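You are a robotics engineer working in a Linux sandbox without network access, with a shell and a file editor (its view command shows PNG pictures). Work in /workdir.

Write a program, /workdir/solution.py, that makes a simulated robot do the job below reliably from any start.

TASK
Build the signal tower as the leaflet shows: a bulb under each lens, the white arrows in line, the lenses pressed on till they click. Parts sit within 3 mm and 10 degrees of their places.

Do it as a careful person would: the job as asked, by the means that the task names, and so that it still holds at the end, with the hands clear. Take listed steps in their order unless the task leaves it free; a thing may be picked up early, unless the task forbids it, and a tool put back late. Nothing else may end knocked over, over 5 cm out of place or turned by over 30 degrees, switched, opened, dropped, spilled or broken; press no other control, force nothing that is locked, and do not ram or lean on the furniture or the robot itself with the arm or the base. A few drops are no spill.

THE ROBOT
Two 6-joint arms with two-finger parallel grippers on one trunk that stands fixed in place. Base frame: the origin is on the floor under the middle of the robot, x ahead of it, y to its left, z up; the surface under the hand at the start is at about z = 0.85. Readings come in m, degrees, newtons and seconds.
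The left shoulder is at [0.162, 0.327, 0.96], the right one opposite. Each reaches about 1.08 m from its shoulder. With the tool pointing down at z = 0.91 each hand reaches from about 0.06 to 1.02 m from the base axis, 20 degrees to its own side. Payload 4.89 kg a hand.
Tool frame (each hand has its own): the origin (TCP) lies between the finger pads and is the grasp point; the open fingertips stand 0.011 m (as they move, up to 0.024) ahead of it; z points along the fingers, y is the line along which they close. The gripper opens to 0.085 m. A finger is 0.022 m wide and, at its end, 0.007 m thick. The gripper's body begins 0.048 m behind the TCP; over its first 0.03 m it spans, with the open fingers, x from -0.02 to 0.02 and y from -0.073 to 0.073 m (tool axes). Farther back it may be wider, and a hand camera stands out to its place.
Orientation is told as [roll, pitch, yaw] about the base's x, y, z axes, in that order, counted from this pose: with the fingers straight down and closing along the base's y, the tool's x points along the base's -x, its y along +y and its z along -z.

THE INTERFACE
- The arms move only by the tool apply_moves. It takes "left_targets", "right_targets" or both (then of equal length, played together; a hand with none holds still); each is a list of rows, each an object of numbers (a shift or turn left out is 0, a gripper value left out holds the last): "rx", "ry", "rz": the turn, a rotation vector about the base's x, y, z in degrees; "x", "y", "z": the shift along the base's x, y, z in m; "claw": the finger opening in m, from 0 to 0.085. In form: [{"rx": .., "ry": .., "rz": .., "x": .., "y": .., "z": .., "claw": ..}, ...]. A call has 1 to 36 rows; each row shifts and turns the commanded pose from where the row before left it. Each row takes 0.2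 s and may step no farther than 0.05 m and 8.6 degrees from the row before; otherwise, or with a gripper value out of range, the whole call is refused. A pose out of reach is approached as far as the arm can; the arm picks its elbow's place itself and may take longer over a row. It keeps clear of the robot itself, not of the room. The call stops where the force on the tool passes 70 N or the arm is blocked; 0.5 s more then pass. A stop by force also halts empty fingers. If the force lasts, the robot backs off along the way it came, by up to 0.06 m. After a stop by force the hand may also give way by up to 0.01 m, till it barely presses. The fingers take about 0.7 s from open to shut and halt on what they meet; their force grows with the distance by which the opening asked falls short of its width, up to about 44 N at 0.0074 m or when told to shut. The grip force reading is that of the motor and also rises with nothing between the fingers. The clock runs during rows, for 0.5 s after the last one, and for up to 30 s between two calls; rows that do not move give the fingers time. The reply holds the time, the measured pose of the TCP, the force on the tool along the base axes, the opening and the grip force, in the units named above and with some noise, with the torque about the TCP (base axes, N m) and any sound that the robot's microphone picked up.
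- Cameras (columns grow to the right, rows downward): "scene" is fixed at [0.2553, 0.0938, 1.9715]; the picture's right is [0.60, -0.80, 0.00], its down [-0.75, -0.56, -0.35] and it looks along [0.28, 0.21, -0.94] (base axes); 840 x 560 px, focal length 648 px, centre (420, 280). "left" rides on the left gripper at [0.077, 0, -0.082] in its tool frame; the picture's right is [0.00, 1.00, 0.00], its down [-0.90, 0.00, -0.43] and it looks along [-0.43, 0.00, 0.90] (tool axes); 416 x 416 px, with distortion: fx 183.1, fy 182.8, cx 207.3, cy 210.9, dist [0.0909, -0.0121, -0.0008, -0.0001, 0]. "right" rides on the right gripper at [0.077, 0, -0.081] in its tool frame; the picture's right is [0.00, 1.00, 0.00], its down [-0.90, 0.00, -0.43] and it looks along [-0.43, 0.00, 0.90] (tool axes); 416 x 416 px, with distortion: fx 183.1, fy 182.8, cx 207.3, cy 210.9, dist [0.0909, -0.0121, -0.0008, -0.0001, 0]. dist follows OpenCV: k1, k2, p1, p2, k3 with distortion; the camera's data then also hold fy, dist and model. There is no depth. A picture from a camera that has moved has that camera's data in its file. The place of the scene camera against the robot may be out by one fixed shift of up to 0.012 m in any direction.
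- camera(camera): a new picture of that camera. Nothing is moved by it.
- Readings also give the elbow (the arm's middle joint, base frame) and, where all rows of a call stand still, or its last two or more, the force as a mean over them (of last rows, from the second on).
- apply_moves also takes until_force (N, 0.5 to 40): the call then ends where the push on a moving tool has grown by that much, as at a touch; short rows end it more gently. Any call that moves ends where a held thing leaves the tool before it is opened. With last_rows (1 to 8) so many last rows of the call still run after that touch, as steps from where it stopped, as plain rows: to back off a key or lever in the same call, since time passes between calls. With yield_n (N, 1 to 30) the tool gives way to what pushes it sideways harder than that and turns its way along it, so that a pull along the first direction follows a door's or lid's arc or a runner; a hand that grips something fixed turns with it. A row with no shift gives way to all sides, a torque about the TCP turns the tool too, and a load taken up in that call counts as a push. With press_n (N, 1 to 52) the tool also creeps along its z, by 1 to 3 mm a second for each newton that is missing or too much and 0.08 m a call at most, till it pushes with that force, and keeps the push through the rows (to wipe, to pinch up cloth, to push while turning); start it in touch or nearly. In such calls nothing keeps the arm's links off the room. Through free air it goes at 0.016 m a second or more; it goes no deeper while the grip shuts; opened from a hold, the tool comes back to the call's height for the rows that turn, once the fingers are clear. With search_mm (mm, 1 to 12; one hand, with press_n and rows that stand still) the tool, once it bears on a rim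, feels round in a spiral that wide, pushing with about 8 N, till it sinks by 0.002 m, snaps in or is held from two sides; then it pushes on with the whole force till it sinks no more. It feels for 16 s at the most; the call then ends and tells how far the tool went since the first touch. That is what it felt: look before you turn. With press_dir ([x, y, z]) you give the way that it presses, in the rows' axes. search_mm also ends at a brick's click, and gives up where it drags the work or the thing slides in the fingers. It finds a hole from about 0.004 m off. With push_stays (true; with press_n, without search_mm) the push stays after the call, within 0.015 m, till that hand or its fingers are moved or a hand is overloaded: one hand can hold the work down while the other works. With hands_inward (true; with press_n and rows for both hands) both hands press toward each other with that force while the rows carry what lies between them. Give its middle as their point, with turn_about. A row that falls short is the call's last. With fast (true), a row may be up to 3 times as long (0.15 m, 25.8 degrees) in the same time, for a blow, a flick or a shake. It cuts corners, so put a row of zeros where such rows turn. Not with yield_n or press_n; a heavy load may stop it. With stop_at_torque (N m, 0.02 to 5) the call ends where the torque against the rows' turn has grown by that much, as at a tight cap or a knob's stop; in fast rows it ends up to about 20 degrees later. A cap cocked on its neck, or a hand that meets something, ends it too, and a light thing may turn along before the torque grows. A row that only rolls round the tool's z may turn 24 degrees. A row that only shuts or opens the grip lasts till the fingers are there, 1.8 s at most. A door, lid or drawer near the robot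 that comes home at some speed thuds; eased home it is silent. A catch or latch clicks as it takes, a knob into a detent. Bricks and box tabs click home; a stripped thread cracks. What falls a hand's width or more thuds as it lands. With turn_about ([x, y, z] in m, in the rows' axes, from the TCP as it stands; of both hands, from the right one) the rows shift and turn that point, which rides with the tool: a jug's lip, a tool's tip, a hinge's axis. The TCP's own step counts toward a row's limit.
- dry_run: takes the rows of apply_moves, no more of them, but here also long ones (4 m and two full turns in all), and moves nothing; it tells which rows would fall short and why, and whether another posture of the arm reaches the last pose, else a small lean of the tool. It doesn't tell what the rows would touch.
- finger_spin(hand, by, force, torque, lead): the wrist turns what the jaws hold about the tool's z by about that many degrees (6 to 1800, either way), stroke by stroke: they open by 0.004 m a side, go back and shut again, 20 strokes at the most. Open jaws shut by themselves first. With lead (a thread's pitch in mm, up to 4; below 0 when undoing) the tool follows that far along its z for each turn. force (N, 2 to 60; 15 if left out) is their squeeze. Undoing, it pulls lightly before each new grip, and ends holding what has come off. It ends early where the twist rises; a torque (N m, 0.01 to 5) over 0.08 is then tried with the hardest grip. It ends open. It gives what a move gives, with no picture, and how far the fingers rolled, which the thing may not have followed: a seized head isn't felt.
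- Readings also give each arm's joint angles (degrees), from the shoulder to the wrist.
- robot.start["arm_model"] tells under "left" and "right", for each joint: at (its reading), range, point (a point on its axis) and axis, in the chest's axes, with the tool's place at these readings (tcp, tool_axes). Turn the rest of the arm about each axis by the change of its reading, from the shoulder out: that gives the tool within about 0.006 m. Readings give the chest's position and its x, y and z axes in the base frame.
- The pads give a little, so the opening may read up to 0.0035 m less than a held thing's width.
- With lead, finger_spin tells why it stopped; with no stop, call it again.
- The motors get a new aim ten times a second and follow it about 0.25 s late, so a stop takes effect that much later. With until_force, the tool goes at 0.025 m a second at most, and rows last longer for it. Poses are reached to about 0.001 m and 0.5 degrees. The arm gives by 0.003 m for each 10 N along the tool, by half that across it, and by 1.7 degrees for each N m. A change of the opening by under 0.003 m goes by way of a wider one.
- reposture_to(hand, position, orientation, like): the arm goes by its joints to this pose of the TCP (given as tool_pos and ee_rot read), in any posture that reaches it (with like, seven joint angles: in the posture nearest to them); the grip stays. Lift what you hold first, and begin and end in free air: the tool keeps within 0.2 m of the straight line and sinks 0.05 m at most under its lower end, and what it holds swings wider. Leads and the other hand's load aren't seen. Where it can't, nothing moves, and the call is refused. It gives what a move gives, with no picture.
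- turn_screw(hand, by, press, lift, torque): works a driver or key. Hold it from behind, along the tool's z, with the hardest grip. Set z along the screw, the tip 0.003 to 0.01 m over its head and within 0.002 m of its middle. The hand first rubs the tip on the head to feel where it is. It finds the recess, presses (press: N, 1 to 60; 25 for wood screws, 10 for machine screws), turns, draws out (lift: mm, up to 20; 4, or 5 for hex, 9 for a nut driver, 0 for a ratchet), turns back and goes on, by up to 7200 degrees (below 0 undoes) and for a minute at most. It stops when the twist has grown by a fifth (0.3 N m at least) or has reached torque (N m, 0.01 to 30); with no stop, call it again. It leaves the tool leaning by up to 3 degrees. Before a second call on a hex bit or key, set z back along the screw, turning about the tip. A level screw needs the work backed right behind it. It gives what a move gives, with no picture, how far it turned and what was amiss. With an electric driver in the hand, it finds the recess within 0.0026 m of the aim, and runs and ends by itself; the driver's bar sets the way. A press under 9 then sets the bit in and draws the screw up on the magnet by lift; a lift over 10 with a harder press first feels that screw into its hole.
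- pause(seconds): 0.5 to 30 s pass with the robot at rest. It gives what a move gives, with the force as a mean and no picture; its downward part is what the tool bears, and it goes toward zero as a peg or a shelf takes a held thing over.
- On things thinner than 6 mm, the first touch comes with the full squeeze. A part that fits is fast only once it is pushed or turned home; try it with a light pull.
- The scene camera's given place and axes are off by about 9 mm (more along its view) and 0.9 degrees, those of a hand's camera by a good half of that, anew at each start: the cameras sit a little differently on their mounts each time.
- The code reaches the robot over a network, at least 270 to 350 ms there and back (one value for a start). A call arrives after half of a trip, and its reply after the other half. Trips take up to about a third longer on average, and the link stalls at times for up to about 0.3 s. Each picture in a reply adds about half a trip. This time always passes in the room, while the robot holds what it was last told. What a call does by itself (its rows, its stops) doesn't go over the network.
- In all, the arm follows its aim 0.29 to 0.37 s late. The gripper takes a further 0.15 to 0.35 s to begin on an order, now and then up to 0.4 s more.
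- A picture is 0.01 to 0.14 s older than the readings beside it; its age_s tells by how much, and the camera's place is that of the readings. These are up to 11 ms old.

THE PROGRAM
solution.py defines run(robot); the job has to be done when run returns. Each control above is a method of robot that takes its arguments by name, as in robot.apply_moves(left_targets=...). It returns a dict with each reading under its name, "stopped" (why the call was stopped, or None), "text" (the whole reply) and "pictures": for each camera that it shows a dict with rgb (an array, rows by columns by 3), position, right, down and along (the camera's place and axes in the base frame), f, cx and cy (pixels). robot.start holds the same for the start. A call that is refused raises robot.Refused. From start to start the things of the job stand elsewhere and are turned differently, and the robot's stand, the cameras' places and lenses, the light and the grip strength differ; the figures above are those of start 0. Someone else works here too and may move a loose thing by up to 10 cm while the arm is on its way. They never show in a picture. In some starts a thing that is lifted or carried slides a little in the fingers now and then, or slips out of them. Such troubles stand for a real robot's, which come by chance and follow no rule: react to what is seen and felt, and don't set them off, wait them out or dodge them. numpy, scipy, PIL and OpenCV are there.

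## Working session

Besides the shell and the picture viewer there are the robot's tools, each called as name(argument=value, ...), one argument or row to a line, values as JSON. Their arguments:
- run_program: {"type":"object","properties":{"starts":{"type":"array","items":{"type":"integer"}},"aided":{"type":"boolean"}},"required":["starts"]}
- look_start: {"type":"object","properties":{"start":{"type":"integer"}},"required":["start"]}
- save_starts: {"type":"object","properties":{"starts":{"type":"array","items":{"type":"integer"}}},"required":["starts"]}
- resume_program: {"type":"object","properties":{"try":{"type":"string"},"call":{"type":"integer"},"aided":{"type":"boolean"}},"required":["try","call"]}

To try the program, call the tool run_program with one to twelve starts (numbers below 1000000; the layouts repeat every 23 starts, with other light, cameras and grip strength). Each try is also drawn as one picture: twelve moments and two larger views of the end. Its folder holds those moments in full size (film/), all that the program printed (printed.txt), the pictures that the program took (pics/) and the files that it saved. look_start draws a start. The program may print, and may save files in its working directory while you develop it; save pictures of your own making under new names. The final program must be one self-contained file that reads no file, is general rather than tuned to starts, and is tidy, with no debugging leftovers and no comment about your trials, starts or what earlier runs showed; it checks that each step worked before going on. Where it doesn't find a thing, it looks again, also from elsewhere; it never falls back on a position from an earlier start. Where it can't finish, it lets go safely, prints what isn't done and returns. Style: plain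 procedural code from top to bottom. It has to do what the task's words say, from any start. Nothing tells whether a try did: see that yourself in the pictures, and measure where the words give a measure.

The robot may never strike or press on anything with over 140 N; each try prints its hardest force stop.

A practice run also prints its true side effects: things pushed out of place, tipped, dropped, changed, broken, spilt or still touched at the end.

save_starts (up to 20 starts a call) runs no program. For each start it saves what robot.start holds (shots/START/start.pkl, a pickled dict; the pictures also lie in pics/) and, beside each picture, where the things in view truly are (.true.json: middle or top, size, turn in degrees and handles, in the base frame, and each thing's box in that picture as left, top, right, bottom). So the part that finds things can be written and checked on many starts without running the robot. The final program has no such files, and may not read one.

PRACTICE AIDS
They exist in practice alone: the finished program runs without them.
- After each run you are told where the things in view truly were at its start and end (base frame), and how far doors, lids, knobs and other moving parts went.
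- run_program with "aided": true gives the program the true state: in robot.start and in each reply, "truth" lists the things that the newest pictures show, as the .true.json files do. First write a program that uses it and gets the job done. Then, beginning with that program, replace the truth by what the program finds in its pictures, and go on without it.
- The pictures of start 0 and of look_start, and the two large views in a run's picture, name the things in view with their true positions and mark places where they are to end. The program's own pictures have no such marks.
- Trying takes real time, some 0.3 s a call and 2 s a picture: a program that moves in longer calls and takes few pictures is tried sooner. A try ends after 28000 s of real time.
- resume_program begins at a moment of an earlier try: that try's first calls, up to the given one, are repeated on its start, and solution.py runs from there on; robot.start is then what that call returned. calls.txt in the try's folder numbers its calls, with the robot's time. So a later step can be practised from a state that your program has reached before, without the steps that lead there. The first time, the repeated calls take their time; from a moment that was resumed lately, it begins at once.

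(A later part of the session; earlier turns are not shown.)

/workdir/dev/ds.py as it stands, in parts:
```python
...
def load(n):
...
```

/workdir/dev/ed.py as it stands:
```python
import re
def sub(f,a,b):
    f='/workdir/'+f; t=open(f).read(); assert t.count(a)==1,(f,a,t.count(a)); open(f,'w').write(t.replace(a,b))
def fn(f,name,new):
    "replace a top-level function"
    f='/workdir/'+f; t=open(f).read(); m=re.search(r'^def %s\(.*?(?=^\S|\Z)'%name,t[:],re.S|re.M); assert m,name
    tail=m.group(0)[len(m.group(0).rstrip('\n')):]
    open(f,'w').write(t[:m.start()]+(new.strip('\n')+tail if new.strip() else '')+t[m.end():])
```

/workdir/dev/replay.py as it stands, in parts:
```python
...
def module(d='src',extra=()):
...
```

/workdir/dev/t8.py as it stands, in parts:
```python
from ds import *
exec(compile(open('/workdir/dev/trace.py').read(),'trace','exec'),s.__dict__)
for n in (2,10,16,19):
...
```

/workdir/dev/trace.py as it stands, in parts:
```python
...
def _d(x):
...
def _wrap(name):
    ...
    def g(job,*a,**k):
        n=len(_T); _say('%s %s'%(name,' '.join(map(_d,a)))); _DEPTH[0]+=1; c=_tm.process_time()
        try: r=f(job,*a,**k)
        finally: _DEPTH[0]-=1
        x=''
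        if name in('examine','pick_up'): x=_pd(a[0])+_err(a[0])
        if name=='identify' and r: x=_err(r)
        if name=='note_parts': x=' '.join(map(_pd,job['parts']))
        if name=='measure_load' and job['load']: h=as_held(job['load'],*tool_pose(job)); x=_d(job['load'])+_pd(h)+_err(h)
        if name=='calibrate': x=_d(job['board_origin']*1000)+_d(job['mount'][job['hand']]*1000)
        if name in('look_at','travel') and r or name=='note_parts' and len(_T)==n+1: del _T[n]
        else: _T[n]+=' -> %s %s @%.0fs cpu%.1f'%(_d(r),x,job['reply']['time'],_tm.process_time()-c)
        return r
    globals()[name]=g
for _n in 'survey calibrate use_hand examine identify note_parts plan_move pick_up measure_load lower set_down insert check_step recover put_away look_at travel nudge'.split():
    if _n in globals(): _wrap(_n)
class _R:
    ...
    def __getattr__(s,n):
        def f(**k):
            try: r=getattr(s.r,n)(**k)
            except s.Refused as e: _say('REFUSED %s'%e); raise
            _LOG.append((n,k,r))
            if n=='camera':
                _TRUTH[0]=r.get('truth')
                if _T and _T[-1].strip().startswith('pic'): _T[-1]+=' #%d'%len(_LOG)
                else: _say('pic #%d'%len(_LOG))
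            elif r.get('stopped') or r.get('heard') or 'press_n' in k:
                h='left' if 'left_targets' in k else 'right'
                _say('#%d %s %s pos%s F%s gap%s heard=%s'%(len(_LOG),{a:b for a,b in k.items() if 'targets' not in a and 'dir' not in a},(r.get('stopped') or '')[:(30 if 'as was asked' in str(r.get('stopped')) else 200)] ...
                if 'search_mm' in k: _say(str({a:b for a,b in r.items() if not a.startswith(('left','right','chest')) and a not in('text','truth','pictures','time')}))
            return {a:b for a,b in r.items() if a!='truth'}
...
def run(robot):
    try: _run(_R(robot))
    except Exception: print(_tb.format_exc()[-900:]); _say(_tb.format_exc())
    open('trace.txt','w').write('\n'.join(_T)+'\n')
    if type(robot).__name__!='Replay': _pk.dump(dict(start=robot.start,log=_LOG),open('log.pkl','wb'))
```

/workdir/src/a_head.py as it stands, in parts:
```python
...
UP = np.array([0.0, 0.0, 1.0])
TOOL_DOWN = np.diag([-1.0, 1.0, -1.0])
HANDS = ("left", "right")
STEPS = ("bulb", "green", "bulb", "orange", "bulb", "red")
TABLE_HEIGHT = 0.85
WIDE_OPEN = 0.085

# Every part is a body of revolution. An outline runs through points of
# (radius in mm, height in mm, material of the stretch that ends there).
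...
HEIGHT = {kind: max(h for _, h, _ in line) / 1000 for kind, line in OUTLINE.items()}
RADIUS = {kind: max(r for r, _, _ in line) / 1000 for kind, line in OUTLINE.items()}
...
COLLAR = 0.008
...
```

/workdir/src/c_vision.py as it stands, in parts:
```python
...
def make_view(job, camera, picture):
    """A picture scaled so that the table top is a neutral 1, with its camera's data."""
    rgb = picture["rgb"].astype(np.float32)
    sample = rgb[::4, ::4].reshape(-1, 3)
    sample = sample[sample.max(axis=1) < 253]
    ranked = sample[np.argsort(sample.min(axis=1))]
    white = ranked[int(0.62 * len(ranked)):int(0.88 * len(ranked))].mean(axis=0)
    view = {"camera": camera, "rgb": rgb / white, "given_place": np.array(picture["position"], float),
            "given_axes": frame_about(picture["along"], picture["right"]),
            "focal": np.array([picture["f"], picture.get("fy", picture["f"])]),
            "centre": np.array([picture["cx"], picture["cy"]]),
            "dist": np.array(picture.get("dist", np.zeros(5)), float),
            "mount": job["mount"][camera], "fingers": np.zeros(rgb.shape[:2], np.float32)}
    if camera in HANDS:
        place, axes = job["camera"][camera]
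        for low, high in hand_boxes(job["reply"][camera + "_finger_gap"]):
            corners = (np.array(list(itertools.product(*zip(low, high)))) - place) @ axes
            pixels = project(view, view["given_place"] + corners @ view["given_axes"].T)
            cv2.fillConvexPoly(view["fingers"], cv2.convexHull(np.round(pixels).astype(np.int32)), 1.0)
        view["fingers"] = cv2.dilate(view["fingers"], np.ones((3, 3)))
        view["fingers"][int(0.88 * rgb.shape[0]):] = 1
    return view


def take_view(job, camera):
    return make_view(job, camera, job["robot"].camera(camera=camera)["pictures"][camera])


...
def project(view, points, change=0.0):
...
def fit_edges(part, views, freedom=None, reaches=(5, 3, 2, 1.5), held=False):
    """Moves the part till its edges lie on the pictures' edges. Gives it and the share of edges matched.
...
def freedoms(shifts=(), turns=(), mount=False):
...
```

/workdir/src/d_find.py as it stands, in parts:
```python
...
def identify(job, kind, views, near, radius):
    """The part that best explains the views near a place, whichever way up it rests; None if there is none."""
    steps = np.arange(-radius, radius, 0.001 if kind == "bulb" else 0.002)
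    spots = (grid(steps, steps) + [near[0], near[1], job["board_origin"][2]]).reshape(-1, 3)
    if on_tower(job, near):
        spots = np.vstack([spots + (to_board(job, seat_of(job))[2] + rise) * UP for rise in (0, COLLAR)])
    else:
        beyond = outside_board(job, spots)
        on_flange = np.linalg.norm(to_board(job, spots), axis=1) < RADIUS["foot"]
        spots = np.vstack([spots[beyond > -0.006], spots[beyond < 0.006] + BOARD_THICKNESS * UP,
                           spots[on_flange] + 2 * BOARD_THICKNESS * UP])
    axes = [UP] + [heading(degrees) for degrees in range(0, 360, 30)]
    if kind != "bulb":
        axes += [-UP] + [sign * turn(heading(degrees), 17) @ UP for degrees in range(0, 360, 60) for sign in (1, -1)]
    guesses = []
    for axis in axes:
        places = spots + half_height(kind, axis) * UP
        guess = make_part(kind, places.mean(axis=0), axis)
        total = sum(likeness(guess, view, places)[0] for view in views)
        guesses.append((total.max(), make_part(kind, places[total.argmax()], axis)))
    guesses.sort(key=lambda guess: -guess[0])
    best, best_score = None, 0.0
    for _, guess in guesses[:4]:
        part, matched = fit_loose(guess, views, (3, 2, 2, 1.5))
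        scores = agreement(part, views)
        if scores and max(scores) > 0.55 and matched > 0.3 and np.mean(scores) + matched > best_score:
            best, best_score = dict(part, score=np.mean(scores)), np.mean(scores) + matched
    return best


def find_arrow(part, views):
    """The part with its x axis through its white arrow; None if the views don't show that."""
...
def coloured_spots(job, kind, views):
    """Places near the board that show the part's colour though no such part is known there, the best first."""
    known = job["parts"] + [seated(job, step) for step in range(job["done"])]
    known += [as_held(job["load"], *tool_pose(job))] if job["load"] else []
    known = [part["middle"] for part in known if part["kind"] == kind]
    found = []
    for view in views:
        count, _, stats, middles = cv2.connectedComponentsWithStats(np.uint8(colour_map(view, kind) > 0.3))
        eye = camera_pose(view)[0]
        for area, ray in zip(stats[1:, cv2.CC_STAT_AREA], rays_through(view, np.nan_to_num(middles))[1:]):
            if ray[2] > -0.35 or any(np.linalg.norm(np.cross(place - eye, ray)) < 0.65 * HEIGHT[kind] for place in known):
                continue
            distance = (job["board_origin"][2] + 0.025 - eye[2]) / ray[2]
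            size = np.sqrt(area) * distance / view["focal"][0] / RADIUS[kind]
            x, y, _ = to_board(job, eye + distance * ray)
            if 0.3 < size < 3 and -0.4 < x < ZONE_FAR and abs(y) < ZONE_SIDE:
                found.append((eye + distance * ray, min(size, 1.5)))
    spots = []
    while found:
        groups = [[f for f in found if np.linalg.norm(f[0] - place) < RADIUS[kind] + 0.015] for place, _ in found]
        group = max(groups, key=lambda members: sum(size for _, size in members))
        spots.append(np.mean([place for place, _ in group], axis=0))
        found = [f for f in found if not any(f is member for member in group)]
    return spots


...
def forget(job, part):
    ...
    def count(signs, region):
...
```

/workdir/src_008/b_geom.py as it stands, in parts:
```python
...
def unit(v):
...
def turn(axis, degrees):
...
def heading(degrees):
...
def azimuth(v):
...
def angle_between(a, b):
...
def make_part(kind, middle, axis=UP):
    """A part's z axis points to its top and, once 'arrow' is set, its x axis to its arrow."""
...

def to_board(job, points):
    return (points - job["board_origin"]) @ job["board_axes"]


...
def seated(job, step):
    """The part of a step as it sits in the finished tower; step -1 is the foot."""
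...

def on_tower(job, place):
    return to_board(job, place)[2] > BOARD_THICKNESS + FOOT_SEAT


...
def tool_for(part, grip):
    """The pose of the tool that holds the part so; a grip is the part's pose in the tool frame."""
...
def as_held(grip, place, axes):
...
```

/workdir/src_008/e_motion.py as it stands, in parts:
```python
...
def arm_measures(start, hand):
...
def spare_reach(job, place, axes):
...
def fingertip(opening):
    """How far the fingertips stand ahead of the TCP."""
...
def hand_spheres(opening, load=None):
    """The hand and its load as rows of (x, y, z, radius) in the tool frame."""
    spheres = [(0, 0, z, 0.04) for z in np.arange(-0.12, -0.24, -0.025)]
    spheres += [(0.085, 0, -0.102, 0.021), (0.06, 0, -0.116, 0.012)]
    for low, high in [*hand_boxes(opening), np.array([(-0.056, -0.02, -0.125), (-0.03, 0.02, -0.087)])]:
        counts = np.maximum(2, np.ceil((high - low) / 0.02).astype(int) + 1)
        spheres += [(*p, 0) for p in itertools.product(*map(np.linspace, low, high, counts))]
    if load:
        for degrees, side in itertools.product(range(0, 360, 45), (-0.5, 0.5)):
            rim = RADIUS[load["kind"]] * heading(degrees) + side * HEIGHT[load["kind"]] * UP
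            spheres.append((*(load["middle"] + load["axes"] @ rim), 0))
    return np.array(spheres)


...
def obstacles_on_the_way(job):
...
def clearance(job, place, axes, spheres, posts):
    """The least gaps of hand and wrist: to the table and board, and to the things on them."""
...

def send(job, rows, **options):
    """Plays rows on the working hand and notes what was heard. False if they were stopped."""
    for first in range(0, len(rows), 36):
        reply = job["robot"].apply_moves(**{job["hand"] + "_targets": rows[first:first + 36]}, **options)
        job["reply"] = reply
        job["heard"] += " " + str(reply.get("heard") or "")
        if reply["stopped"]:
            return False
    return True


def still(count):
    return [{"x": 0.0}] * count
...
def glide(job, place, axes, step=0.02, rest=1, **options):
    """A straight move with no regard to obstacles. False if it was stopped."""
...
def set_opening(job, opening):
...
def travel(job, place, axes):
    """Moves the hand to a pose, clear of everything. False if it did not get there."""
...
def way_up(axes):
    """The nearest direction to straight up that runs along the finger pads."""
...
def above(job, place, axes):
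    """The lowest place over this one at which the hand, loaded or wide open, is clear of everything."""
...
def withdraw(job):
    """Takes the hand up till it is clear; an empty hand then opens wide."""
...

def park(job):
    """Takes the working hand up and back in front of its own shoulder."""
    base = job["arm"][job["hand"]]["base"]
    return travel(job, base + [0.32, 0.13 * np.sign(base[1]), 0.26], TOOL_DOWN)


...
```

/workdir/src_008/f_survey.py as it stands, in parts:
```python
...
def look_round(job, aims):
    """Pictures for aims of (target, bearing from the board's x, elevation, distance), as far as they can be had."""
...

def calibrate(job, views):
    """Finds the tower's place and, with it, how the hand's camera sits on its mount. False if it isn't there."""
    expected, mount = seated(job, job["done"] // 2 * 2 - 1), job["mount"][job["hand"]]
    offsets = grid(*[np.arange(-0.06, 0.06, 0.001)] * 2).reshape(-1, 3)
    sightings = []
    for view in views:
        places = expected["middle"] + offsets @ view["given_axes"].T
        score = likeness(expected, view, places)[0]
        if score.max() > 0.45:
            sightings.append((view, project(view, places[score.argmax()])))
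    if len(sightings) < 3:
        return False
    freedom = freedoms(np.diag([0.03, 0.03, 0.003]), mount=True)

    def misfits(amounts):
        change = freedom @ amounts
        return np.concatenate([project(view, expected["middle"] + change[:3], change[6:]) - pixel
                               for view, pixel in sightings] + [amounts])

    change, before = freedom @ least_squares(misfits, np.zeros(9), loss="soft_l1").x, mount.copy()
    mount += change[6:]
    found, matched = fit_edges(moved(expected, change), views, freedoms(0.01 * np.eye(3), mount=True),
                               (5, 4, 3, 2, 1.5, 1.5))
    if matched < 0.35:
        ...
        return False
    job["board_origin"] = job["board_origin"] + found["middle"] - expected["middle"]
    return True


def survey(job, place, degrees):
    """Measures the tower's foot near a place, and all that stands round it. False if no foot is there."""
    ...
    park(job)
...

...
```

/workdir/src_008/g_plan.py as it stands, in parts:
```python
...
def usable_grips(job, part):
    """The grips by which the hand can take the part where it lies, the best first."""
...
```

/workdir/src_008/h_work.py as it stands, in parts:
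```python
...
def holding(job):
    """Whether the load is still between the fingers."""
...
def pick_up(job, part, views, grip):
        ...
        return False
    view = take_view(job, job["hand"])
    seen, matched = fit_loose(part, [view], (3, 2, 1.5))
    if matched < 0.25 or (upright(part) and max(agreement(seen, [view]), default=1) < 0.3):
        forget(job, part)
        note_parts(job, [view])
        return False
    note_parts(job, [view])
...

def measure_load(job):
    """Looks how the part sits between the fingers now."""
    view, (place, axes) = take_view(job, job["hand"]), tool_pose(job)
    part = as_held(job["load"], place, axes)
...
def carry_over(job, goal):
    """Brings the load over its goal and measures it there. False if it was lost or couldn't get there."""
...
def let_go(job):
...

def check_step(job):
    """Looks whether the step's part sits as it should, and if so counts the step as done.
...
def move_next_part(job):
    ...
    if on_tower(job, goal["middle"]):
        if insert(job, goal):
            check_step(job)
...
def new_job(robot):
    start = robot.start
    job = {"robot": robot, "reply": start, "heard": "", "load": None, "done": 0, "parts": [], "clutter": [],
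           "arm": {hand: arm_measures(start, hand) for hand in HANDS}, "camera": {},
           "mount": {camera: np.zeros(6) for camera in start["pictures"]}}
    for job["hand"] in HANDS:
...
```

```bash
cd /workdir/dev && python3 - <<'E'
from ed import *
# camera/tool offset
sub('src/c_vision.py','''        place, axes = job["camera"][camera]
''','''        view["tool"] = read_pose(job["reply"], camera)
        place, axes = job["camera"][camera]
''')
fn('src/e_motion.py','tool_pose','''
def read_pose(reply, hand):
    axes = Rotation.from_euler("xyz", reply[hand + "_ee_rot"], degrees=True).as_matrix() @ TOOL_DOWN
    return np.array(reply[hand + "_tool_pos"]), axes


def tool_pose(job):
    """The working hand's pose, in the frame in which its camera measures."""
    place, axes = read_pose(job["reply"], job["hand"])
    return place + job["offset"][job["hand"]], axes
''')
fn('src/e_motion.py','send','''
def send(job, rows, **options):
    """Plays rows on the working hand and counts the joints heard to click or pop. False if it was stopped."""
    for first in range(0, len(rows), 36):
        reply = job["robot"].apply_moves(**{job["hand"] + "_targets": rows[first:first + 36]}, **options)
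        job["reply"], heard = reply, str(reply.get("heard"))
        job["clicks"] += heard.count("snap")
        job["pops"] += heard.count("pop")
        if reply["stopped"]:
            return False
    return True
''')
sub('src/f_survey.py','''def calibrate(job, views):
''','''def match_readings(job, views):
    """Splits the step from the tool's place to its camera's into a part that turns with the hand and a fixed one."""
    hand = job["hand"]
    terms = np.vstack([np.c_[view["tool"][1], np.eye(3)] for view in views] + [0.1 * np.eye(6)[3:]])
    steps = np.concatenate([view["given_place"] - view["tool"][0] for view in views] + [np.zeros(3)])
    turning, job["offset"][hand] = np.linalg.lstsq(terms, steps, rcond=None)[0].reshape(2, 3)
    job["camera"][hand] = turning, job["camera"][hand][1]


def calibrate(job, views):
''')
sub('src/f_survey.py','''    job["board_origin"] = job["board_origin"] + found["middle"] - expected["middle"]
''','''    job["board_origin"] = job["board_origin"] + found["middle"] - expected["middle"]
    match_readings(job, views)
''')
sub('src/f_survey.py','seated(job, job["done"] // 2 * 2 - 1), job["mount"]','tower_top(job), job["mount"]')
sub('src/b_geom.py','''def on_tower(job, place):''','''def tower_top(job):
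    """The highest lens that is in place, or else the foot."""
    return seated(job, job["done"] // 2 * 2 - 1)


def on_tower(job, place):''')
sub('src/b_geom.py','''def to_board(job, points):''','''def rims(part, margin=0.0):
    """Points round both ends of the part."""
    kind = part["kind"]
    points = [(RADIUS[kind] + margin) * heading(degrees) + side * (HEIGHT[kind] / 2 + margin) * UP
              for degrees in range(0, 360, 30) for side in (-1, 1)]
    return part["middle"] + np.array(points) @ part["axes"].T


def to_board(job, points):''')
sub('src/e_motion.py','''        for degrees, side in itertools.product(range(0, 360, 45), (-0.5, 0.5)):
            rim = RADIUS[load["kind"]] * heading(degrees) + side * HEIGHT[load["kind"]] * UP
            spheres.append((*(load["middle"] + load["axes"] @ rim), 0))
''','''        spheres += [(*point, 0) for point in rims(load)]
''')
sub('src/c_vision.py','''            pixels = project(view, view["given_place"] + corners @ view["given_axes"].T)
            cv2.fillConvexPoly(view["fingers"], cv2.convexHull(np.round(pixels).astype(np.int32)), 1.0)
''','''            view = masked(view, view["given_place"] + corners @ view["given_axes"].T)
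''')
sub('src/c_vision.py','''def take_view(job, camera):''','''def masked(view, points):
    """The view without what lies behind the hull of these points."""
    hull = cv2.convexHull(np.round(project(view, points)).astype(np.int32))
    return dict(view, hidden=cv2.fillConvexPoly(view["hidden"].copy(), hull, 1.0))


def take_view(job, camera):''')
t=open('/workdir/src/c_vision.py').read().replace('"fingers"','"hidden"'); open('/workdir/src/c_vision.py','w').write(t)
sub('src/d_find.py','''    guesses.sort(key=lambda guess: -guess[0])
    best, best_score = None, 0.0
    for _, guess in guesses[:4]:
''','''    guesses = [guess for _, guess in sorted(guesses, key=lambda guess: -guess[0])[:4]]
    if kind != "bulb":
        guesses.append(make_part(kind, guesses[0]["middle"], -guesses[0]["axes"][:, 2]))
    best, best_score = None, 0.0
    for guess in guesses:
''')
sub('src/f_survey.py','''def survey(job, place, degrees):''','''def follow_tower(job, views, hiding):
    """Corrects the tower's place by pictures of its top, of which the given parts hide some."""
    for part in hiding + [seated(job, job["done"] - 1)] * (job["done"] % 2):
        views = [masked(view, rims(part, 0.002)) for view in views]
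    top = tower_top(job)
    found, matched = fit_edges(top, views, freedoms(0.002 * np.eye(3)[:2]))
    if matched > 0.45:
        job["board_origin"] = job["board_origin"] + found["middle"] - top["middle"]


def survey(job, place, degrees):''')

fn('src/h_work.py','measure_load','''
def measure_load(job, view):
    """Notes how the part sits between the fingers now."""
    place, axes = tool_pose(job)
    part = as_held(job["load"], place, axes)
    freedom = freedoms([*(axes.T * [[0.0007], [0.0003], [0.0007]]), 0.002 * way_up(axes)], [0.05 * axes[:, 1]])
    part, matched = fit_edges(part, [view], freedom, (6, 4, 3, 2, 1.5), held=True)
    if part["kind"] != "bulb":
        part = find_arrow(part, [view]) or part
    if matched > 0.3:
        job["load"].update(middle=(part["middle"] - place) @ axes, axes=axes.T @ part["axes"])
''')
sub('src/h_work.py','''    measure_load(job)
    return True
''','''    view = take_view(job, job["hand"])
    measure_load(job, view)
    if on_tower(job, goal["middle"]):
        follow_tower(job, [view], [as_held(job["load"], *tool_pose(job))])
    return True
''')
fn('src/h_work.py','lower','''
def lower(job, goal, slow_from, lowest=-0.004):
    """Lowers the load till it touches or is 'lowest' over its goal, the last stretch slowly. Gives the height left."""
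    place, axes = tool_for(goal, job["load"])
    if glide(job, place + slow_from * UP, axes, step=0.004, until_force=3):
        glide(job, place + lowest * UP, axes, step=0.0006, until_force=2)
    return tool_pose(job)[0][2] - place[2]
''')
fn('src/h_work.py','insert','''
def insert(job):
    """Puts a bulb into the socket, or a lens loosely over the collar, and lets go. False if that failed.

    A small push from the side pops the tower's joints, so the hand never forces anything that it holds.
    """
    for aside in (0, 0.002, -0.002, 0.004, -0.004):
        if not carry_over(job, seated(job, job["done"])):
            return False
        goal = seated(job, job["done"])
        aim = dict(goal, middle=goal["middle"] + aside * unit(np.cross(UP, tool_pose(job)[1][:, 1])))
        if goal["kind"] == "bulb":
            home = tool_for(aim, job["load"])[0][2]
            if lower(job, aim, COLLAR + 0.005) < COLLAR + 0.006 and holding(job):
                send(job, still(14), press_n=6, press_dir=[0.0, 0.0, -1.0], yield_n=1)
            entered = tool_pose(job)[0][2] < home + 0.004
        else:
            entered = lower(job, aim, COLLAR + 0.004, 0.004) < 0.0055
        if not holding(job):
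            return False
        if entered:
            job["parts"].append(dict(goal, arrow=False))
            let_go(job)
            return True
        withdraw(job)
    return False


def press_till_click(job):
    """Pushes straight down, a little harder each time, till a lens clicks. False if none does."""
    clicks = job["clicks"]
    for force in (3.5, 4.5, 6, 9):
        met_nothing = send(job, [{"z": -0.0004}] * 30, until_force=force)
        if met_nothing or job["clicks"] > clicks:
            break
    return job["clicks"] > clicks


def click_home(job, lens):
    """Presses with the fingertips on the middle of a lens's top. False if it doesn't click."""
    top = lens["middle"] + HEIGHT[lens["kind"]] / 2 * UP
    spheres, posts = hand_spheres(PRESSING_GAP), obstacles_on_the_way(job)
    outward = azimuth(top - job["arm"][job["hand"]]["base"])
    for lean, degrees in itertools.product((0, 10, -10, 20, -20, 35, -35), (0, 45, -45, 90, -90)):
        axes = turn(UP, outward + degrees) @ TOOL_DOWN @ turn((0, 1, 0), lean)
        place = top - axes @ [-0.011 * np.sign(lean), 0, fingertip(PRESSING_GAP)]
        over = place + 0.018 * UP
        if (spare_reach(job, over, axes) > 0.003 and min(clearance(job, over, axes, spheres, posts)) > 0.012
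                and travel(job, over, axes)):
            set_opening(job, PRESSING_GAP)
            glide(job, place + 0.005 * UP, axes, step=0.002, until_force=2)
            clicked = press_till_click(job)
            glide(job, over, axes, step=0.004)
            set_opening(job, WIDE_OPEN)
            return clicked
    return False


def all_latched(job):
    return job["clicks"] - job["pops"] >= job["done"] // 2


def press_again(job, step, bearing):
    """Takes a lens of the tower by its sides, which also centres it, and presses it down."""
    lens = dict(seated(job, step), arrow=False)
    closing = lens["axes"] @ heading(bearing)
    for grip in sorted(usable_grips(job, lens),
                       key=lambda grip: grip["cost"] - 80 * abs(tool_for(lens, grip)[1][:, 1] @ closing))[:5]:
        place, axes = tool_for(lens, grip)
        if travel(job, above(job, place, axes), axes):
            set_opening(job, grip["opening"])
            if glide(job, place, axes, step=0.005, until_force=3):
                send(job, [{"claw": 0.0}] + still(2))
                press_till_click(job)
                set_opening(job, grip["opening"])
            withdraw(job)
            return


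def mend_joints(job):
    """Latches the joints that were heard to pop; the lowest one bears the most and is tried first."""
    for attempt, step in enumerate((1, 1, 5, 3, 1, 5, 3, 1, 1)):
        if step < job["done"] and not all_latched(job):
            press_again(job, step, 45 if attempt % 2 else -45)
''')
fn('src/h_work.py','check_step','''
def finish_step(job):
    """Looks whether the step's part sits as it should; if so, presses a lens home and counts the step as done.

    A part that sits askew on the tower, or doesn't click, is noted as a loose one.
    """
    wanted = seated(job, job["done"])
    kind = wanted["kind"]
    job["parts"] = [part for part in job["parts"] if not on_tower(job, part["middle"])] + [wanted]
    views = look_round(job, [(wanted["middle"], bearing, 35, 0.13) for bearing in (-50, 0, 50)])
    forget(job, wanted)
    part = identify(job, kind, views, wanted["middle"], 0.02) if views else None
    if not part:
        return False
    job["parts"].append(part)
    good = np.linalg.norm(part["middle"] - wanted["middle"]) < 0.004 and angle_between(part["axes"][:, 2], UP) < 6
    if good and kind != "bulb":
        turned = find_arrow(part, views)
        good = turned and angle_between(turned["axes"][:, 0], wanted["axes"][:, 0]) < 8
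        good = good and (job["clicks"] - job["pops"] > job["done"] // 2 or click_home(job, part))
    if good:
        forget(job, part)
        job["done"] += 1
    return bool(good)
''')
t=open('/workdir/src/h_work.py').read().replace('check_step','finish_step'); open('/workdir/src/h_work.py','w').write(t)
sub('src/h_work.py','if insert(job, goal):','if insert(job):')
sub('src/h_work.py','''"reply": start, "heard": "", "load": None, "done": 0, "parts": [], "clutter": [],
           "arm": {hand: arm_measures(start, hand) for hand in HANDS}, "camera": {},
''','''"reply": start, "clicks": 0, "pops": 0, "load": None, "done": 0, "parts": [], "clutter": [],
           "arm": {hand: arm_measures(start, hand) for hand in HANDS}, "camera": {},
           "offset": {hand: np.zeros(3) for hand in HANDS},
''')
sub('src/h_work.py','''            break
    park(job)
    if job["done"] < len(STEPS):
        print("Not done:", ", ".join(STEPS[job["done"]:]))
''','''            break
        mend_joints(job)
    park(job)
    if job["done"] < len(STEPS):
        print("Not done:", ", ".join(STEPS[job["done"]:]))
    elif not all_latched(job):
        print("Not done: a lens came loose and did not click again.")
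''')
sub('src/a_head.py','WIDE_OPEN = 0.085\n','WIDE_OPEN = 0.085\nPRESSING_GAP = 0.009\n')
sub('dev/trace.py','insert check_step recover','insert finish_step click_home press_again follow_tower recover')
sub('dev/trace.py',"if name=='calibrate': x=_d(job['board_origin']*1000)+_d(job['mount'][job['hand']]*1000)","if name=='calibrate': x=_d(job['board_origin']*1000)+_d(job['mount'][job['hand']]*1000)+_d(job['offset'][job['hand']]*1000)\n        if name=='follow_tower': _T[n]='  '*_DEPTH[0]+'tower'; x=_d(job['board_origin']*1000)")
sub('dev/trace.py',"    open('trace.txt','w')","    print('heard',[(i+1,r['heard']) for i,(n,k,r) in enumerate(_LOG) if r.get('heard')])\n    open('trace.txt','w')")
sub('dev/trace.py',"(r.get('stopped') or '')[:(30 if 'as was asked' in str(r.get('stopped')) else 200)]","'touch' if 'as was asked' in str(r.get('stopped')) else (r.get('stopped') or '')[:200]")
E
python3 - <<'E'
from replay import *
s=module()
ax=s.TOOL_DOWN@s.turn((0,1,0),20); print(ax@[-.011,0,0]*1000)
E
./build.sh dev/trace.py
```

```text
[10.3  0.  -3.8]
1526 solution.py
```

run_program(
  starts=[1,2,5,8,9,10,11,14,16,17,19,20],
  aided=true,
)

```text
start 1: the program ran to its end; ended at 678 s after 241 calls; force stops 0; side effects: none; picture: runs/015_start1/film.png
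truly, at the start (base frame, m): bulb middle [0.798, 0.115, 0.865], turned -12.0 degrees; bulb middle [0.714, 0.096, 0.865], turned 29.0 degrees; bulb middle [0.711, -0.283, 0.865], turned 176.0 degrees; green lens middle [0.675, 0.03, 0.874], turned -147.0 degrees; orange lens middle [0.575, -0.056, 0.874], turned 156.0 degrees; red lens middle [0.831, -0.128, 0.877], turned -48.0 degrees; black cylinder middle [0.796, -0.281, 0.909], turned 13.0 degrees; black cylinder middle [0.796, -0.207, 0.909], turned -24.0 degrees; black cylinder middle [0.871, -0.277, 0.909], turned 50.0 degrees; black cylinder middle [0.87, -0.205, 0.909], turned -61.0 degrees; signal tower leaflet middle [0.842, -0.573, 0.983], turned -129.0 degrees; tower foot middle [0.742, -0.078, 0.903], turned -135.0 degrees; grey kit board middle [0.739, -0.074, 0.86], turned -135.0 degrees; black cylinder middle [0.943, -0.202, 0.909], turned -98.0 degrees
truly, at the end (base frame, m): bulb middle [0.743, -0.078, 1.032], turned 79.0 degrees; bulb middle [0.742, -0.078, 0.992], turned 128.0 degrees; bulb middle [0.742, -0.077, 0.952], turned -86.0 degrees; green lens middle [0.742, -0.078, 0.961], turned -133.0 degrees; orange lens middle [0.742, -0.078, 1.001], turned -134.0 degrees; red lens middle [0.742, -0.078, 1.038], turned -136.0 degrees
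truly, parts that move: loose back film margin turns from -100 (shut) to 100 (open) degrees: -0 at the start, -0 to -0 on the way, -0 at the end; emergency stop button slides from 0 (shut) to 5 (open) mm: 0 at the start, 0 to 0 on the way, 0 at the end
The orange slipped from the fingers.
The tower is built.
heard [(71, 'snap'), (157, 'snap'), (238, 'snap')]

start 2: the program ran to its end; ended at 566 s after 212 calls; force stops 0; side effects: none; picture: runs/015_start2/film.png
truly, at the start (base frame, m): bulb middle [0.409, 0.502, 0.858], turned 93.0 degrees; bulb middle [0.615, 0.622, 0.865], turned -38.0 degrees; bulb middle [0.643, 0.455, 0.865], turned -106.0 degrees; green lens middle [0.529, 0.171, 0.886], turned 82.0 degrees; orange lens middle [0.568, 0.323, 0.886], turned -170.0 degrees; red lens middle [0.411, 0.303, 0.871], turned -10.0 degrees; tower foot middle [0.53, 0.42, 0.903], turned -90.0 degrees; grey kit board middle [0.525, 0.42, 0.86], turned -90.0 degrees; black cylinder middle [0.66, 0.367, 0.909], turned 21.0 degrees; black cylinder middle [0.71, 0.42, 0.909], turned -16.0 degrees; black cylinder middle [0.759, 0.474, 0.909], turned -53.0 degrees; black cylinder middle [0.712, 0.314, 0.909], turned 58.0 degrees; black cylinder middle [0.762, 0.369, 0.909], turned 95.0 degrees; black cylinder middle [0.813, 0.528, 0.909], turned -90.0 degrees
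truly, at the end (base frame, m): green lens middle [0.53, 0.42, 0.961], turned -91.0 degrees; orange lens middle [0.53, 0.42, 1.001], turned -90.0 degrees; red lens middle [0.53, 0.42, 1.038], turned -90.0 degrees; tower foot middle [0.53, 0.42, 0.903], turned -90.0 degrees; grey kit board middle [0.525, 0.42, 0.86], turned -90.0 degrees
truly, parts that move: emergency stop button slides from 0 (shut) to 5 (open) mm: 0 at the start, 0 to 0 on the way, 0 at the end; loose back film margin turns from -100 (shut) to 100 (open) degrees: -0 at the start, -0 to -0 on the way, -0 at the end
The tower is built.
heard [(73, 'snap'), (124, 'snap'), (209, 'snap')]

start 5: the program ran to its end; ended at 567 s after 214 calls; force stops 0; side effects: none; picture: runs/015_start5/film.png
truly, at the start (base frame, m): bulb middle [0.845, -0.114, 0.865], turned 170.0 degrees; bulb middle [0.725, 0.07, 0.865], turned -86.0 degrees; bulb middle [0.646, -0.124, 0.877], turned -77.0 degrees; green lens middle [0.566, -0.325, 0.874], turned 180.0 degrees; orange lens middle [0.786, 0.137, 0.874], turned 30.0 degrees; red lens middle [0.647, -0.018, 0.877], turned 25.0 degrees; black cylinder middle [0.796, -0.207, 0.909], turned -24.0 degrees; tower foot middle [0.742, -0.078, 0.903], turned -135.0 degrees; black cylinder middle [0.796, -0.281, 0.909], turned 13.0 degrees; grey kit board middle [0.739, -0.074, 0.86], turned -135.0 degrees
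truly, at the end (base frame, m): bulb middle [0.742, -0.078, 0.992], turned -92.0 degrees; bulb middle [0.742, -0.078, 0.952], turned 13.0 degrees; bulb middle [0.743, -0.078, 1.032], turned 22.0 degrees; green lens middle [0.742, -0.078, 0.961], turned -134.0 degrees; orange lens middle [0.742, -0.078, 1.001], turned -137.0 degrees; red lens middle [0.742, -0.078, 1.038], turned -133.0 degrees
truly, parts that move: emergency stop button slides from 0 (shut) to 5 (open) mm: 0 at the start, 0 to 0 on the way, 0 at the end
The tower is built.
heard [(78, 'snap'), (135, 'snap'), (211, 'snap')]

start 8: the program ran to its end; ended at 569 s after 205 calls; force stops 0; side effects: none; picture: runs/015_start8/film.png
truly, at the start (base frame, m): bulb middle [0.754, -0.274, 0.877], turned -28.0 degrees; bulb middle [0.633, -0.152, 0.865], turned 11.0 degrees; bulb middle [0.949, -0.035, 0.877], turned -42.0 degrees; green lens middle [0.863, -0.124, 0.886], turned 81.0 degrees; orange lens middle [0.749, -0.059, 0.88], turned -146.0 degrees; red lens middle [0.594, -0.221, 0.878], turned 126.0 degrees
truly, at the end (base frame, m): bulb middle [0.778, -0.183, 1.032], turned 66.0 degrees; bulb middle [0.778, -0.184, 0.992], turned 94.0 degrees; bulb middle [0.778, -0.183, 0.952], turned 56.0 degrees; green lens middle [0.778, -0.184, 0.961], turned -134.0 degrees; orange lens middle [0.778, -0.184, 1.001], turned -135.0 degrees; red lens middle [0.778, -0.184, 1.038], turned -134.0 degrees
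truly, parts that move: loose front film margin turns from -100 (shut) to 100 (open) degrees: 0.1 at the start, 0.1 to 0.1 on the way, 0.1 at the end; emergency stop button slides from 0 (shut) to 5 (open) mm: 0 at the start, 0 to 0 on the way, 0 at the end
The tower is built.
heard [(75, 'snap'), (148, 'snap'), (202, 'snap')]

start 9: the program ran to its end; ended at 496 s after 181 calls; force stops 0; side effects: none; picture: runs/015_start9/film.png
truly, at the start (base frame, m): bulb middle [0.856, 0.212, 0.877], turned -101.0 degrees; bulb middle [0.939, 0.198, 0.877], turned 177.0 degrees; bulb middle [0.655, -0.042, 0.877], turned 80.0 degrees; green lens middle [0.652, 0.06, 0.88], turned 160.0 degrees; orange lens middle [0.728, -0.063, 0.886], turned 135.0 degrees; red lens middle [0.725, 0.172, 0.871], turned -46.0 degrees; black cylinder middle [0.831, -0.175, 0.909], turned 13.0 degrees; black cylinder middle [0.832, -0.101, 0.909], turned -24.0 degrees; black cylinder middle [0.906, -0.171, 0.909], turned 50.0 degrees
truly, at the end (base frame, m): green lens middle [0.778, 0.028, 0.961], turned -133.0 degrees; orange lens middle [0.778, 0.028, 1.001], turned -136.0 degrees; red lens middle [0.778, 0.028, 1.038], turned -135.0 degrees
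truly, parts that move: loose front film margin turns from -100 (shut) to 100 (open) degrees: 0.1 at the start, 0.1 to 0.1 on the way, 0.1 at the end; emergency stop button slides from 0 (shut) to 5 (open) mm: 0 at the start, 0 to 0 on the way, 0 at the end
The tower is built.
heard [(70, 'snap'), (121, 'snap'), (178, 'snap')]

start 10: the program ran to its end; ended at 610 s after 218 calls; force stops 0; side effects: none; picture: runs/015_start10/film.png
truly, at the start (base frame, m): bulb middle [0.384, 0.613, 0.865], turned -11.0 degrees; bulb middle [0.527, 0.348, 0.877], turned -178.0 degrees; bulb middle [0.413, 0.471, 0.865], turned 8.0 degrees; green lens middle [0.631, 0.231, 0.88], turned 48.0 degrees; orange lens middle [0.465, 0.295, 0.886], turned 77.0 degrees; red lens middle [0.382, 0.126, 0.871], turned 87.0 degrees; tower foot middle [0.53, 0.42, 0.903], turned -90.0 degrees; grey kit board middle [0.525, 0.42, 0.86], turned -90.0 degrees; black cylinder middle [0.66, 0.367, 0.909], turned 21.0 degrees; black cylinder middle [0.71, 0.42, 0.909], turned -16.0 degrees
truly, at the end (base frame, m): green lens middle [0.53, 0.42, 0.961], turned -90.0 degrees; orange lens middle [0.53, 0.42, 1.001], turned -89.0 degrees; red lens middle [0.53, 0.42, 1.038], turned -89.0 degrees; tower foot middle [0.53, 0.42, 0.903], turned -90.0 degrees; grey kit board middle [0.525, 0.42, 0.86], turned -90.0 degrees
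The tower is built.
heard [(75, 'snap'), (129, 'snap'), (215, 'snap')]

start 11: the program ran to its end; ended at 475 s after 178 calls; force stops 0; side effects: none; picture: runs/015_start11/film.png
truly, at the start (base frame, m): bulb middle [0.604, 0.454, 0.877], turned 87.0 degrees; bulb middle [0.653, 0.479, 0.865], turned -76.0 degrees; bulb middle [0.414, 0.624, 0.865], turned -47.0 degrees; green lens middle [0.4, 0.305, 0.874], turned -72.0 degrees; orange lens middle [0.515, 0.617, 0.886], turned 165.0 degrees; red lens middle [0.399, 0.546, 0.871], turned -162.0 degrees; emergency stop button middle [0.538, 0.986, 0.995], slid to 0.0 (shut 0.0, open 0.005); loose front film margin middle [0.534, 1.06, 0.922], turned to 0.1 degrees (shut -100.0, open 100.0); wooden dowel middle [0.573, 0.99, 0.899], turned -55.0 degrees; teach pendant middle [0.63, 1.071, 0.951], turned -90.0 degrees
truly, at the end (base frame, m): green lens middle [0.53, 0.42, 0.961], turned -90.0 degrees; orange lens middle [0.53, 0.42, 1.001], turned -90.0 degrees; red lens middle [0.53, 0.42, 1.038], turned -89.0 degrees; tower foot middle [0.53, 0.42, 0.903], turned -90.0 degrees; grey kit board middle [0.525, 0.42, 0.86], turned -90.0 degrees
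truly, parts that move: emergency stop button slides from 0 (shut) to 5 (open) mm: 0 at the start, 0 to 0 on the way, 0 at the end; loose front film margin turns from -100 (shut) to 100 (open) degrees: 0.1 at the start, 0.1 to 0.1 on the way, 0.1 at the end
The tower is built.
heard [(70, 'snap'), (123, 'snap'), (175, 'snap')]

start 14: the program ran to its end; ended at 590 s after 218 calls; force stops 0; side effects: none; picture: runs/015_start14/film.png
truly, at the start (base frame, m): bulb middle [0.97, 0.092, 0.865], turned 38.0 degrees; bulb middle [0.717, 0.13, 0.865], turned -161.0 degrees; bulb middle [0.721, -0.107, 0.877], turned -116.0 degrees; green lens middle [0.612, -0.145, 0.886], turned 58.0 degrees; orange lens middle [0.844, 0.116, 0.886], turned -17.0 degrees; red lens middle [0.728, -0.186, 0.871], turned -63.0 degrees
truly, at the end (base frame, m): green lens middle [0.778, 0.028, 0.961], turned -135.0 degrees; orange lens middle [0.778, 0.028, 1.001], turned -135.0 degrees; red lens middle [0.778, 0.028, 1.038], turned -133.0 degrees
truly, parts that move: emergency stop button slides from 0 (shut) to 5 (open) mm: 0 at the start, 0 to 0 on the way, 0 at the end
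The tower is built.
heard [(86, 'snap'), (143, 'snap'), (160, 'pop'), (185, 'snap'), (215, 'snap')]

start 16: the program ran to its end; ended at 335 s after 122 calls; force stops 0; side effects: none; picture: runs/015_start16/film.png
truly, at the start (base frame, m): bulb middle [0.906, -0.174, 0.865], turned -33.0 degrees; bulb middle [0.632, -0.164, 0.865], turned 110.0 degrees; bulb middle [0.863, 0.102, 0.865], turned -22.0 degrees; green lens middle [0.774, -0.261, 0.886], turned -42.0 degrees; orange lens middle [1.023, -0.081, 0.88], turned -160.0 degrees; red lens middle [0.691, -0.29, 0.883], turned -39.0 degrees
truly, at the end (base frame, m): bulb middle [0.906, -0.174, 0.865], turned -33.0 degrees; bulb middle [0.813, -0.149, 0.992], turned 76.0 degrees; green lens middle [0.813, -0.148, 0.961], turned -137.0 degrees; orange lens middle [1.023, -0.081, 0.88], turned -160.0 degrees; red lens middle [0.691, -0.29, 0.883], turned -39.0 degrees
truly, parts that move: emergency stop button slides from 0 (shut) to 5 (open) mm: 0 at the start, 0 to 0 on the way, 0 at the end; loose back film margin turns from -100 (shut) to 100 (open) degrees: -0 at the start, -0 to -0 on the way, -0 at the end
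Not done: orange, bulb, red
heard [(77, 'snap')]

start 17: the program ran to its end; ended at 656 s after 237 calls; force stops 0; side effects: none; picture: runs/015_start17/film.png
truly, at the start (base frame, m): bulb middle [0.628, 0.462, 0.877], turned -89.0 degrees; bulb middle [0.759, 0.387, 0.865], turned 63.0 degrees; bulb middle [0.508, 0.258, 0.865], turned 175.0 degrees; green lens middle [0.578, 0.122, 0.886], turned -27.0 degrees; orange lens middle [0.515, 0.616, 0.874], turned -38.0 degrees; red lens middle [0.701, 0.479, 0.883], turned -17.0 degrees; tower foot middle [0.63, 0.37, 0.903], turned -90.0 degrees; grey kit board middle [0.625, 0.37, 0.86], turned -90.0 degrees; black cylinder middle [0.76, 0.317, 0.909], turned 21.0 degrees
truly, at the end (base frame, m): green lens middle [0.63, 0.37, 0.961], turned -90.0 degrees; orange lens middle [0.63, 0.37, 1.001], turned -89.0 degrees; red lens middle [0.63, 0.37, 1.038], turned -89.0 degrees
truly, parts that move: emergency stop button slides from 0 (shut) to 5 (open) mm: 0 at the start, 0 to 0 on the way, 0 at the end; loose front film margin turns from -100 (shut) to 100 (open) degrees: 0.1 at the start, 0.1 to 0.1 on the way, 0.1 at the end
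The tower is built.
heard [(94, 'snap'), (145, 'snap'), (234, 'snap')]

start 19: the program ran to its end; ended at 869 s after 308 calls; force stops 0; side effects: none; picture: runs/015_start19/film.png
truly, at the start (base frame, m): bulb middle [0.72, -0.1, 0.865], turned 154.0 degrees; bulb middle [0.812, -0.03, 0.877], turned 89.0 degrees; bulb middle [0.799, -0.253, 0.877], turned -19.0 degrees; green lens middle [0.612, -0.375, 0.874], turned 61.0 degrees; orange lens middle [1.0, -0.103, 0.874], turned 101.0 degrees; red lens middle [0.577, -0.143, 0.871], turned -86.0 degrees
truly, at the end (base frame, m): bulb middle [0.813, -0.148, 0.952], turned -107.0 degrees; bulb middle [0.813, -0.149, 1.032], turned -175.0 degrees; green lens middle [0.813, -0.148, 0.961], turned -137.0 degrees; orange lens middle [0.813, -0.148, 1.001], turned -135.0 degrees; red lens middle [0.813, -0.148, 1.038], turned -134.0 degrees
The red slipped from the fingers.
The tower is built.
heard [(97, 'snap'), (165, 'snap'), (305, 'snap')]

start 20: the program ran to its end; ended at 495 s after 183 calls; force stops 0; side effects: none; picture: runs/015_start20/film.png
truly, at the start (base frame, m): bulb middle [0.955, -0.054, 0.865], turned 23.0 degrees; bulb middle [0.731, 0.045, 0.865], turned -166.0 degrees; bulb middle [0.705, -0.262, 0.877], turned -87.0 degrees; green lens middle [0.659, -0.389, 0.874], turned 73.0 degrees; orange lens middle [0.677, -0.051, 0.874], turned -97.0 degrees; red lens middle [0.545, -0.358, 0.871], turned 116.0 degrees; tower foot middle [0.742, -0.148, 0.903], turned -135.0 degrees; black cylinder middle [0.796, -0.278, 0.909], turned -24.0 degrees; black cylinder middle [0.796, -0.351, 0.909], turned 13.0 degrees; grey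 kit board middle [0.739, -0.145, 0.86], turned -135.0 degrees
truly, at the end (base frame, m): bulb middle [0.742, -0.149, 1.032], turned 122.0 degrees; bulb middle [0.743, -0.149, 0.952], turned -68.0 degrees; bulb middle [0.743, -0.149, 0.992], turned 11.0 degrees; green lens middle [0.743, -0.148, 0.961], turned -132.0 degrees; orange lens middle [0.743, -0.148, 1.001], turned -135.0 degrees; red lens middle [0.743, -0.148, 1.038], turned -132.0 degrees
truly, parts that move: emergency stop button slides from 0 (shut) to 5 (open) mm: 0 at the start, 0 to 0 on the way, 0 at the end; loose back film margin turns from -100 (shut) to 100 (open) degrees: -0 at the start, -0 to -0 on the way, -0 at the end
The tower is built.
heard [(76, 'snap'), (127, 'snap'), (180, 'snap')]
```

```bash
cd /workdir && rm -rf src_015 && cp -r src src_015; cat > dev/tr.sh <<'E'
#!/bin/bash
# tr.sh run from_s to_s : trace between times
python3 - "$@" <<'P'
import sys,re
run,a,b=sys.argv[1],float(sys.argv[2]),float(sys.argv[3]); full=len(sys.argv)>4
t=0
for l in open(f'/workdir/runs/{run}/trace.txt'):
    m=re.search(r'@(\d+)s',l)
    if m and not l.startswith(' '): t=int(m.group(1))
    if a<=t<=b and (full or not re.match(r'\s*(pic|identify|note_parts|use_hand|tower)',l)):
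        l=re.sub(r' cpu[\d.]+|None |heard=None|\[\d views\] ?|\'','',l.rstrip())
        print(l[:230])
P
E
chmod +x dev/tr.sh; grep -n recover runs/015_start{1,19}/trace.txt; dev/tr.sh 015_start1 270 400; echo; dev/tr.sh 015_start14 400 520
```

```text
runs/015_start1/trace.txt:94:recover  -> None  @346s cpu8.3
runs/015_start19/trace.txt:197:recover  -> None  @675s cpu3.9
examine orange(574.9 -56.7 874.5 t1 a37 s0.78) -> orange(574.7 -56.8 874.3 t0 a66* s0.81) ERR[-0.3, -0.8, 0.3] t0 a66 @279s
plan_move orange(574.7 -56.8 874.3 t0 a66* s0.81) -> [grip(0.0 0.0 9.0 lean-0.0 spin-0 w0.075 c0) orange(742.5 -78.6 1001.5 t0 a136*)]  @279s
  #108 {} stopped in row 8 (right hand): the held thing left the tool; the commanded pose is now the measured one pos[0.5748, -0.0569, 0.9554] F[0.0, 0.4, 1.0] gap0.0 
insert  -> False  @298s
recover  ->  @346s
  finish_step  -> False  @312s
  finish_step  -> True  @325s
examine orange(534.4 -46.6 874.4 t0 a38 s0.73) -> orange(534.3 -47.1 874.3 t0 a160* s0.81) ERR[0.3, -1.1, 0.3] t0 a160 @366s
plan_move orange(534.3 -47.1 874.3 t0 a160* s0.81) -> [grip(0.0 0.0 9.0 lean-0.0 spin-0 w0.075 c0) orange(742.5 -78.6 1001.5 t0 a136*)]  @366s

insert  -> True  @461s
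  measure_load view -> grip(-0.8 0.1 23.6 lean-13.7 spin-180 w0.041 c5)bulb(779.1 27.3 1056.9 t6 a136) ERR[0.1, 0.3, -0.1] t0 a-107 @417s
  lower bulb(778.7 27.4 1033.3 t0 a135*) 0.0130 -> 0.0061  @424s
    #159 {until_force: 2} touch pos[0.7744, 0.0316, 1.0623] F[-0.4, -0.2, 1.3] gap0.0162 
  #160 {press_n: 6, yield_n: 1}  pos[0.774, 0.032, 1.061] F[-0.6, -0.1, 4.2] gap0.0162 heard=pop
  measure_load view -> grip(-0.9 0.1 23.7 lean-14.2 spin-180 w0.041 c5)bulb(778.6 27.5 1057.9 t0 a135) ERR[-0.4, -0.5, -0.1] t6 a-107 @431s
  lower bulb(779.9 25.9 1033.3 t0 a135*) 0.0130 -> 0.0072  @437s
    #165 {until_force: 2} touch pos[0.7753, 0.0307, 1.0635] F[-0.7, 0.1, -0.2] gap0.0162 
  #166 {press_n: 6, yield_n: 1}  pos[0.7751, 0.0311, 1.0622] F[-1.1, 0.4, 7.0] gap0.0162 
  measure_load view -> grip(-0.9 0.0 23.8 lean-14.0 spin-180 w0.041 c5)bulb(778.7 26.6 1056.9 t0 a135) ERR[-0.3, -0.4, -0.1] t7 a-107 @444s
  lower bulb(777.2 28.7 1033.3 t0 a135*) 0.0130 -> -0.0012  @453s
    #171 {until_force: 2} touch pos[0.7723, 0.034, 1.0552] F[-0.6, 0.0, 1.2] gap0.0162 
  #172 {press_n: 6, yield_n: 1}  pos[0.7722, 0.034, 1.0551] F[-0.3, 0.1, 5.5] gap0.0162 
finish_step  -> True  @476s
press_again 1 -45 ->  @501s
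  #185 {until_force: 3.5} touch pos[0.7712, 0.0283, 0.9688] F[0.5, 0.3, 1.0] gap0.0499 heard=snap
examine red(728.7 -186.8 871.0 t3 a36 s0.79) -> red(728.9 -186.8 871.2 t1 a-152* s0.85) ERR[0.9, -0.8, 0.2] t0 a-153 @515s
plan_move red(728.9 -186.8 871.2 t1 a-152* s0.85) -> [grip(0.7 0.0 11.9 lean7.5 spin30 w0.075 c17) red(778.6 27.3 1039.3 t0 a135*)]  @515s
```

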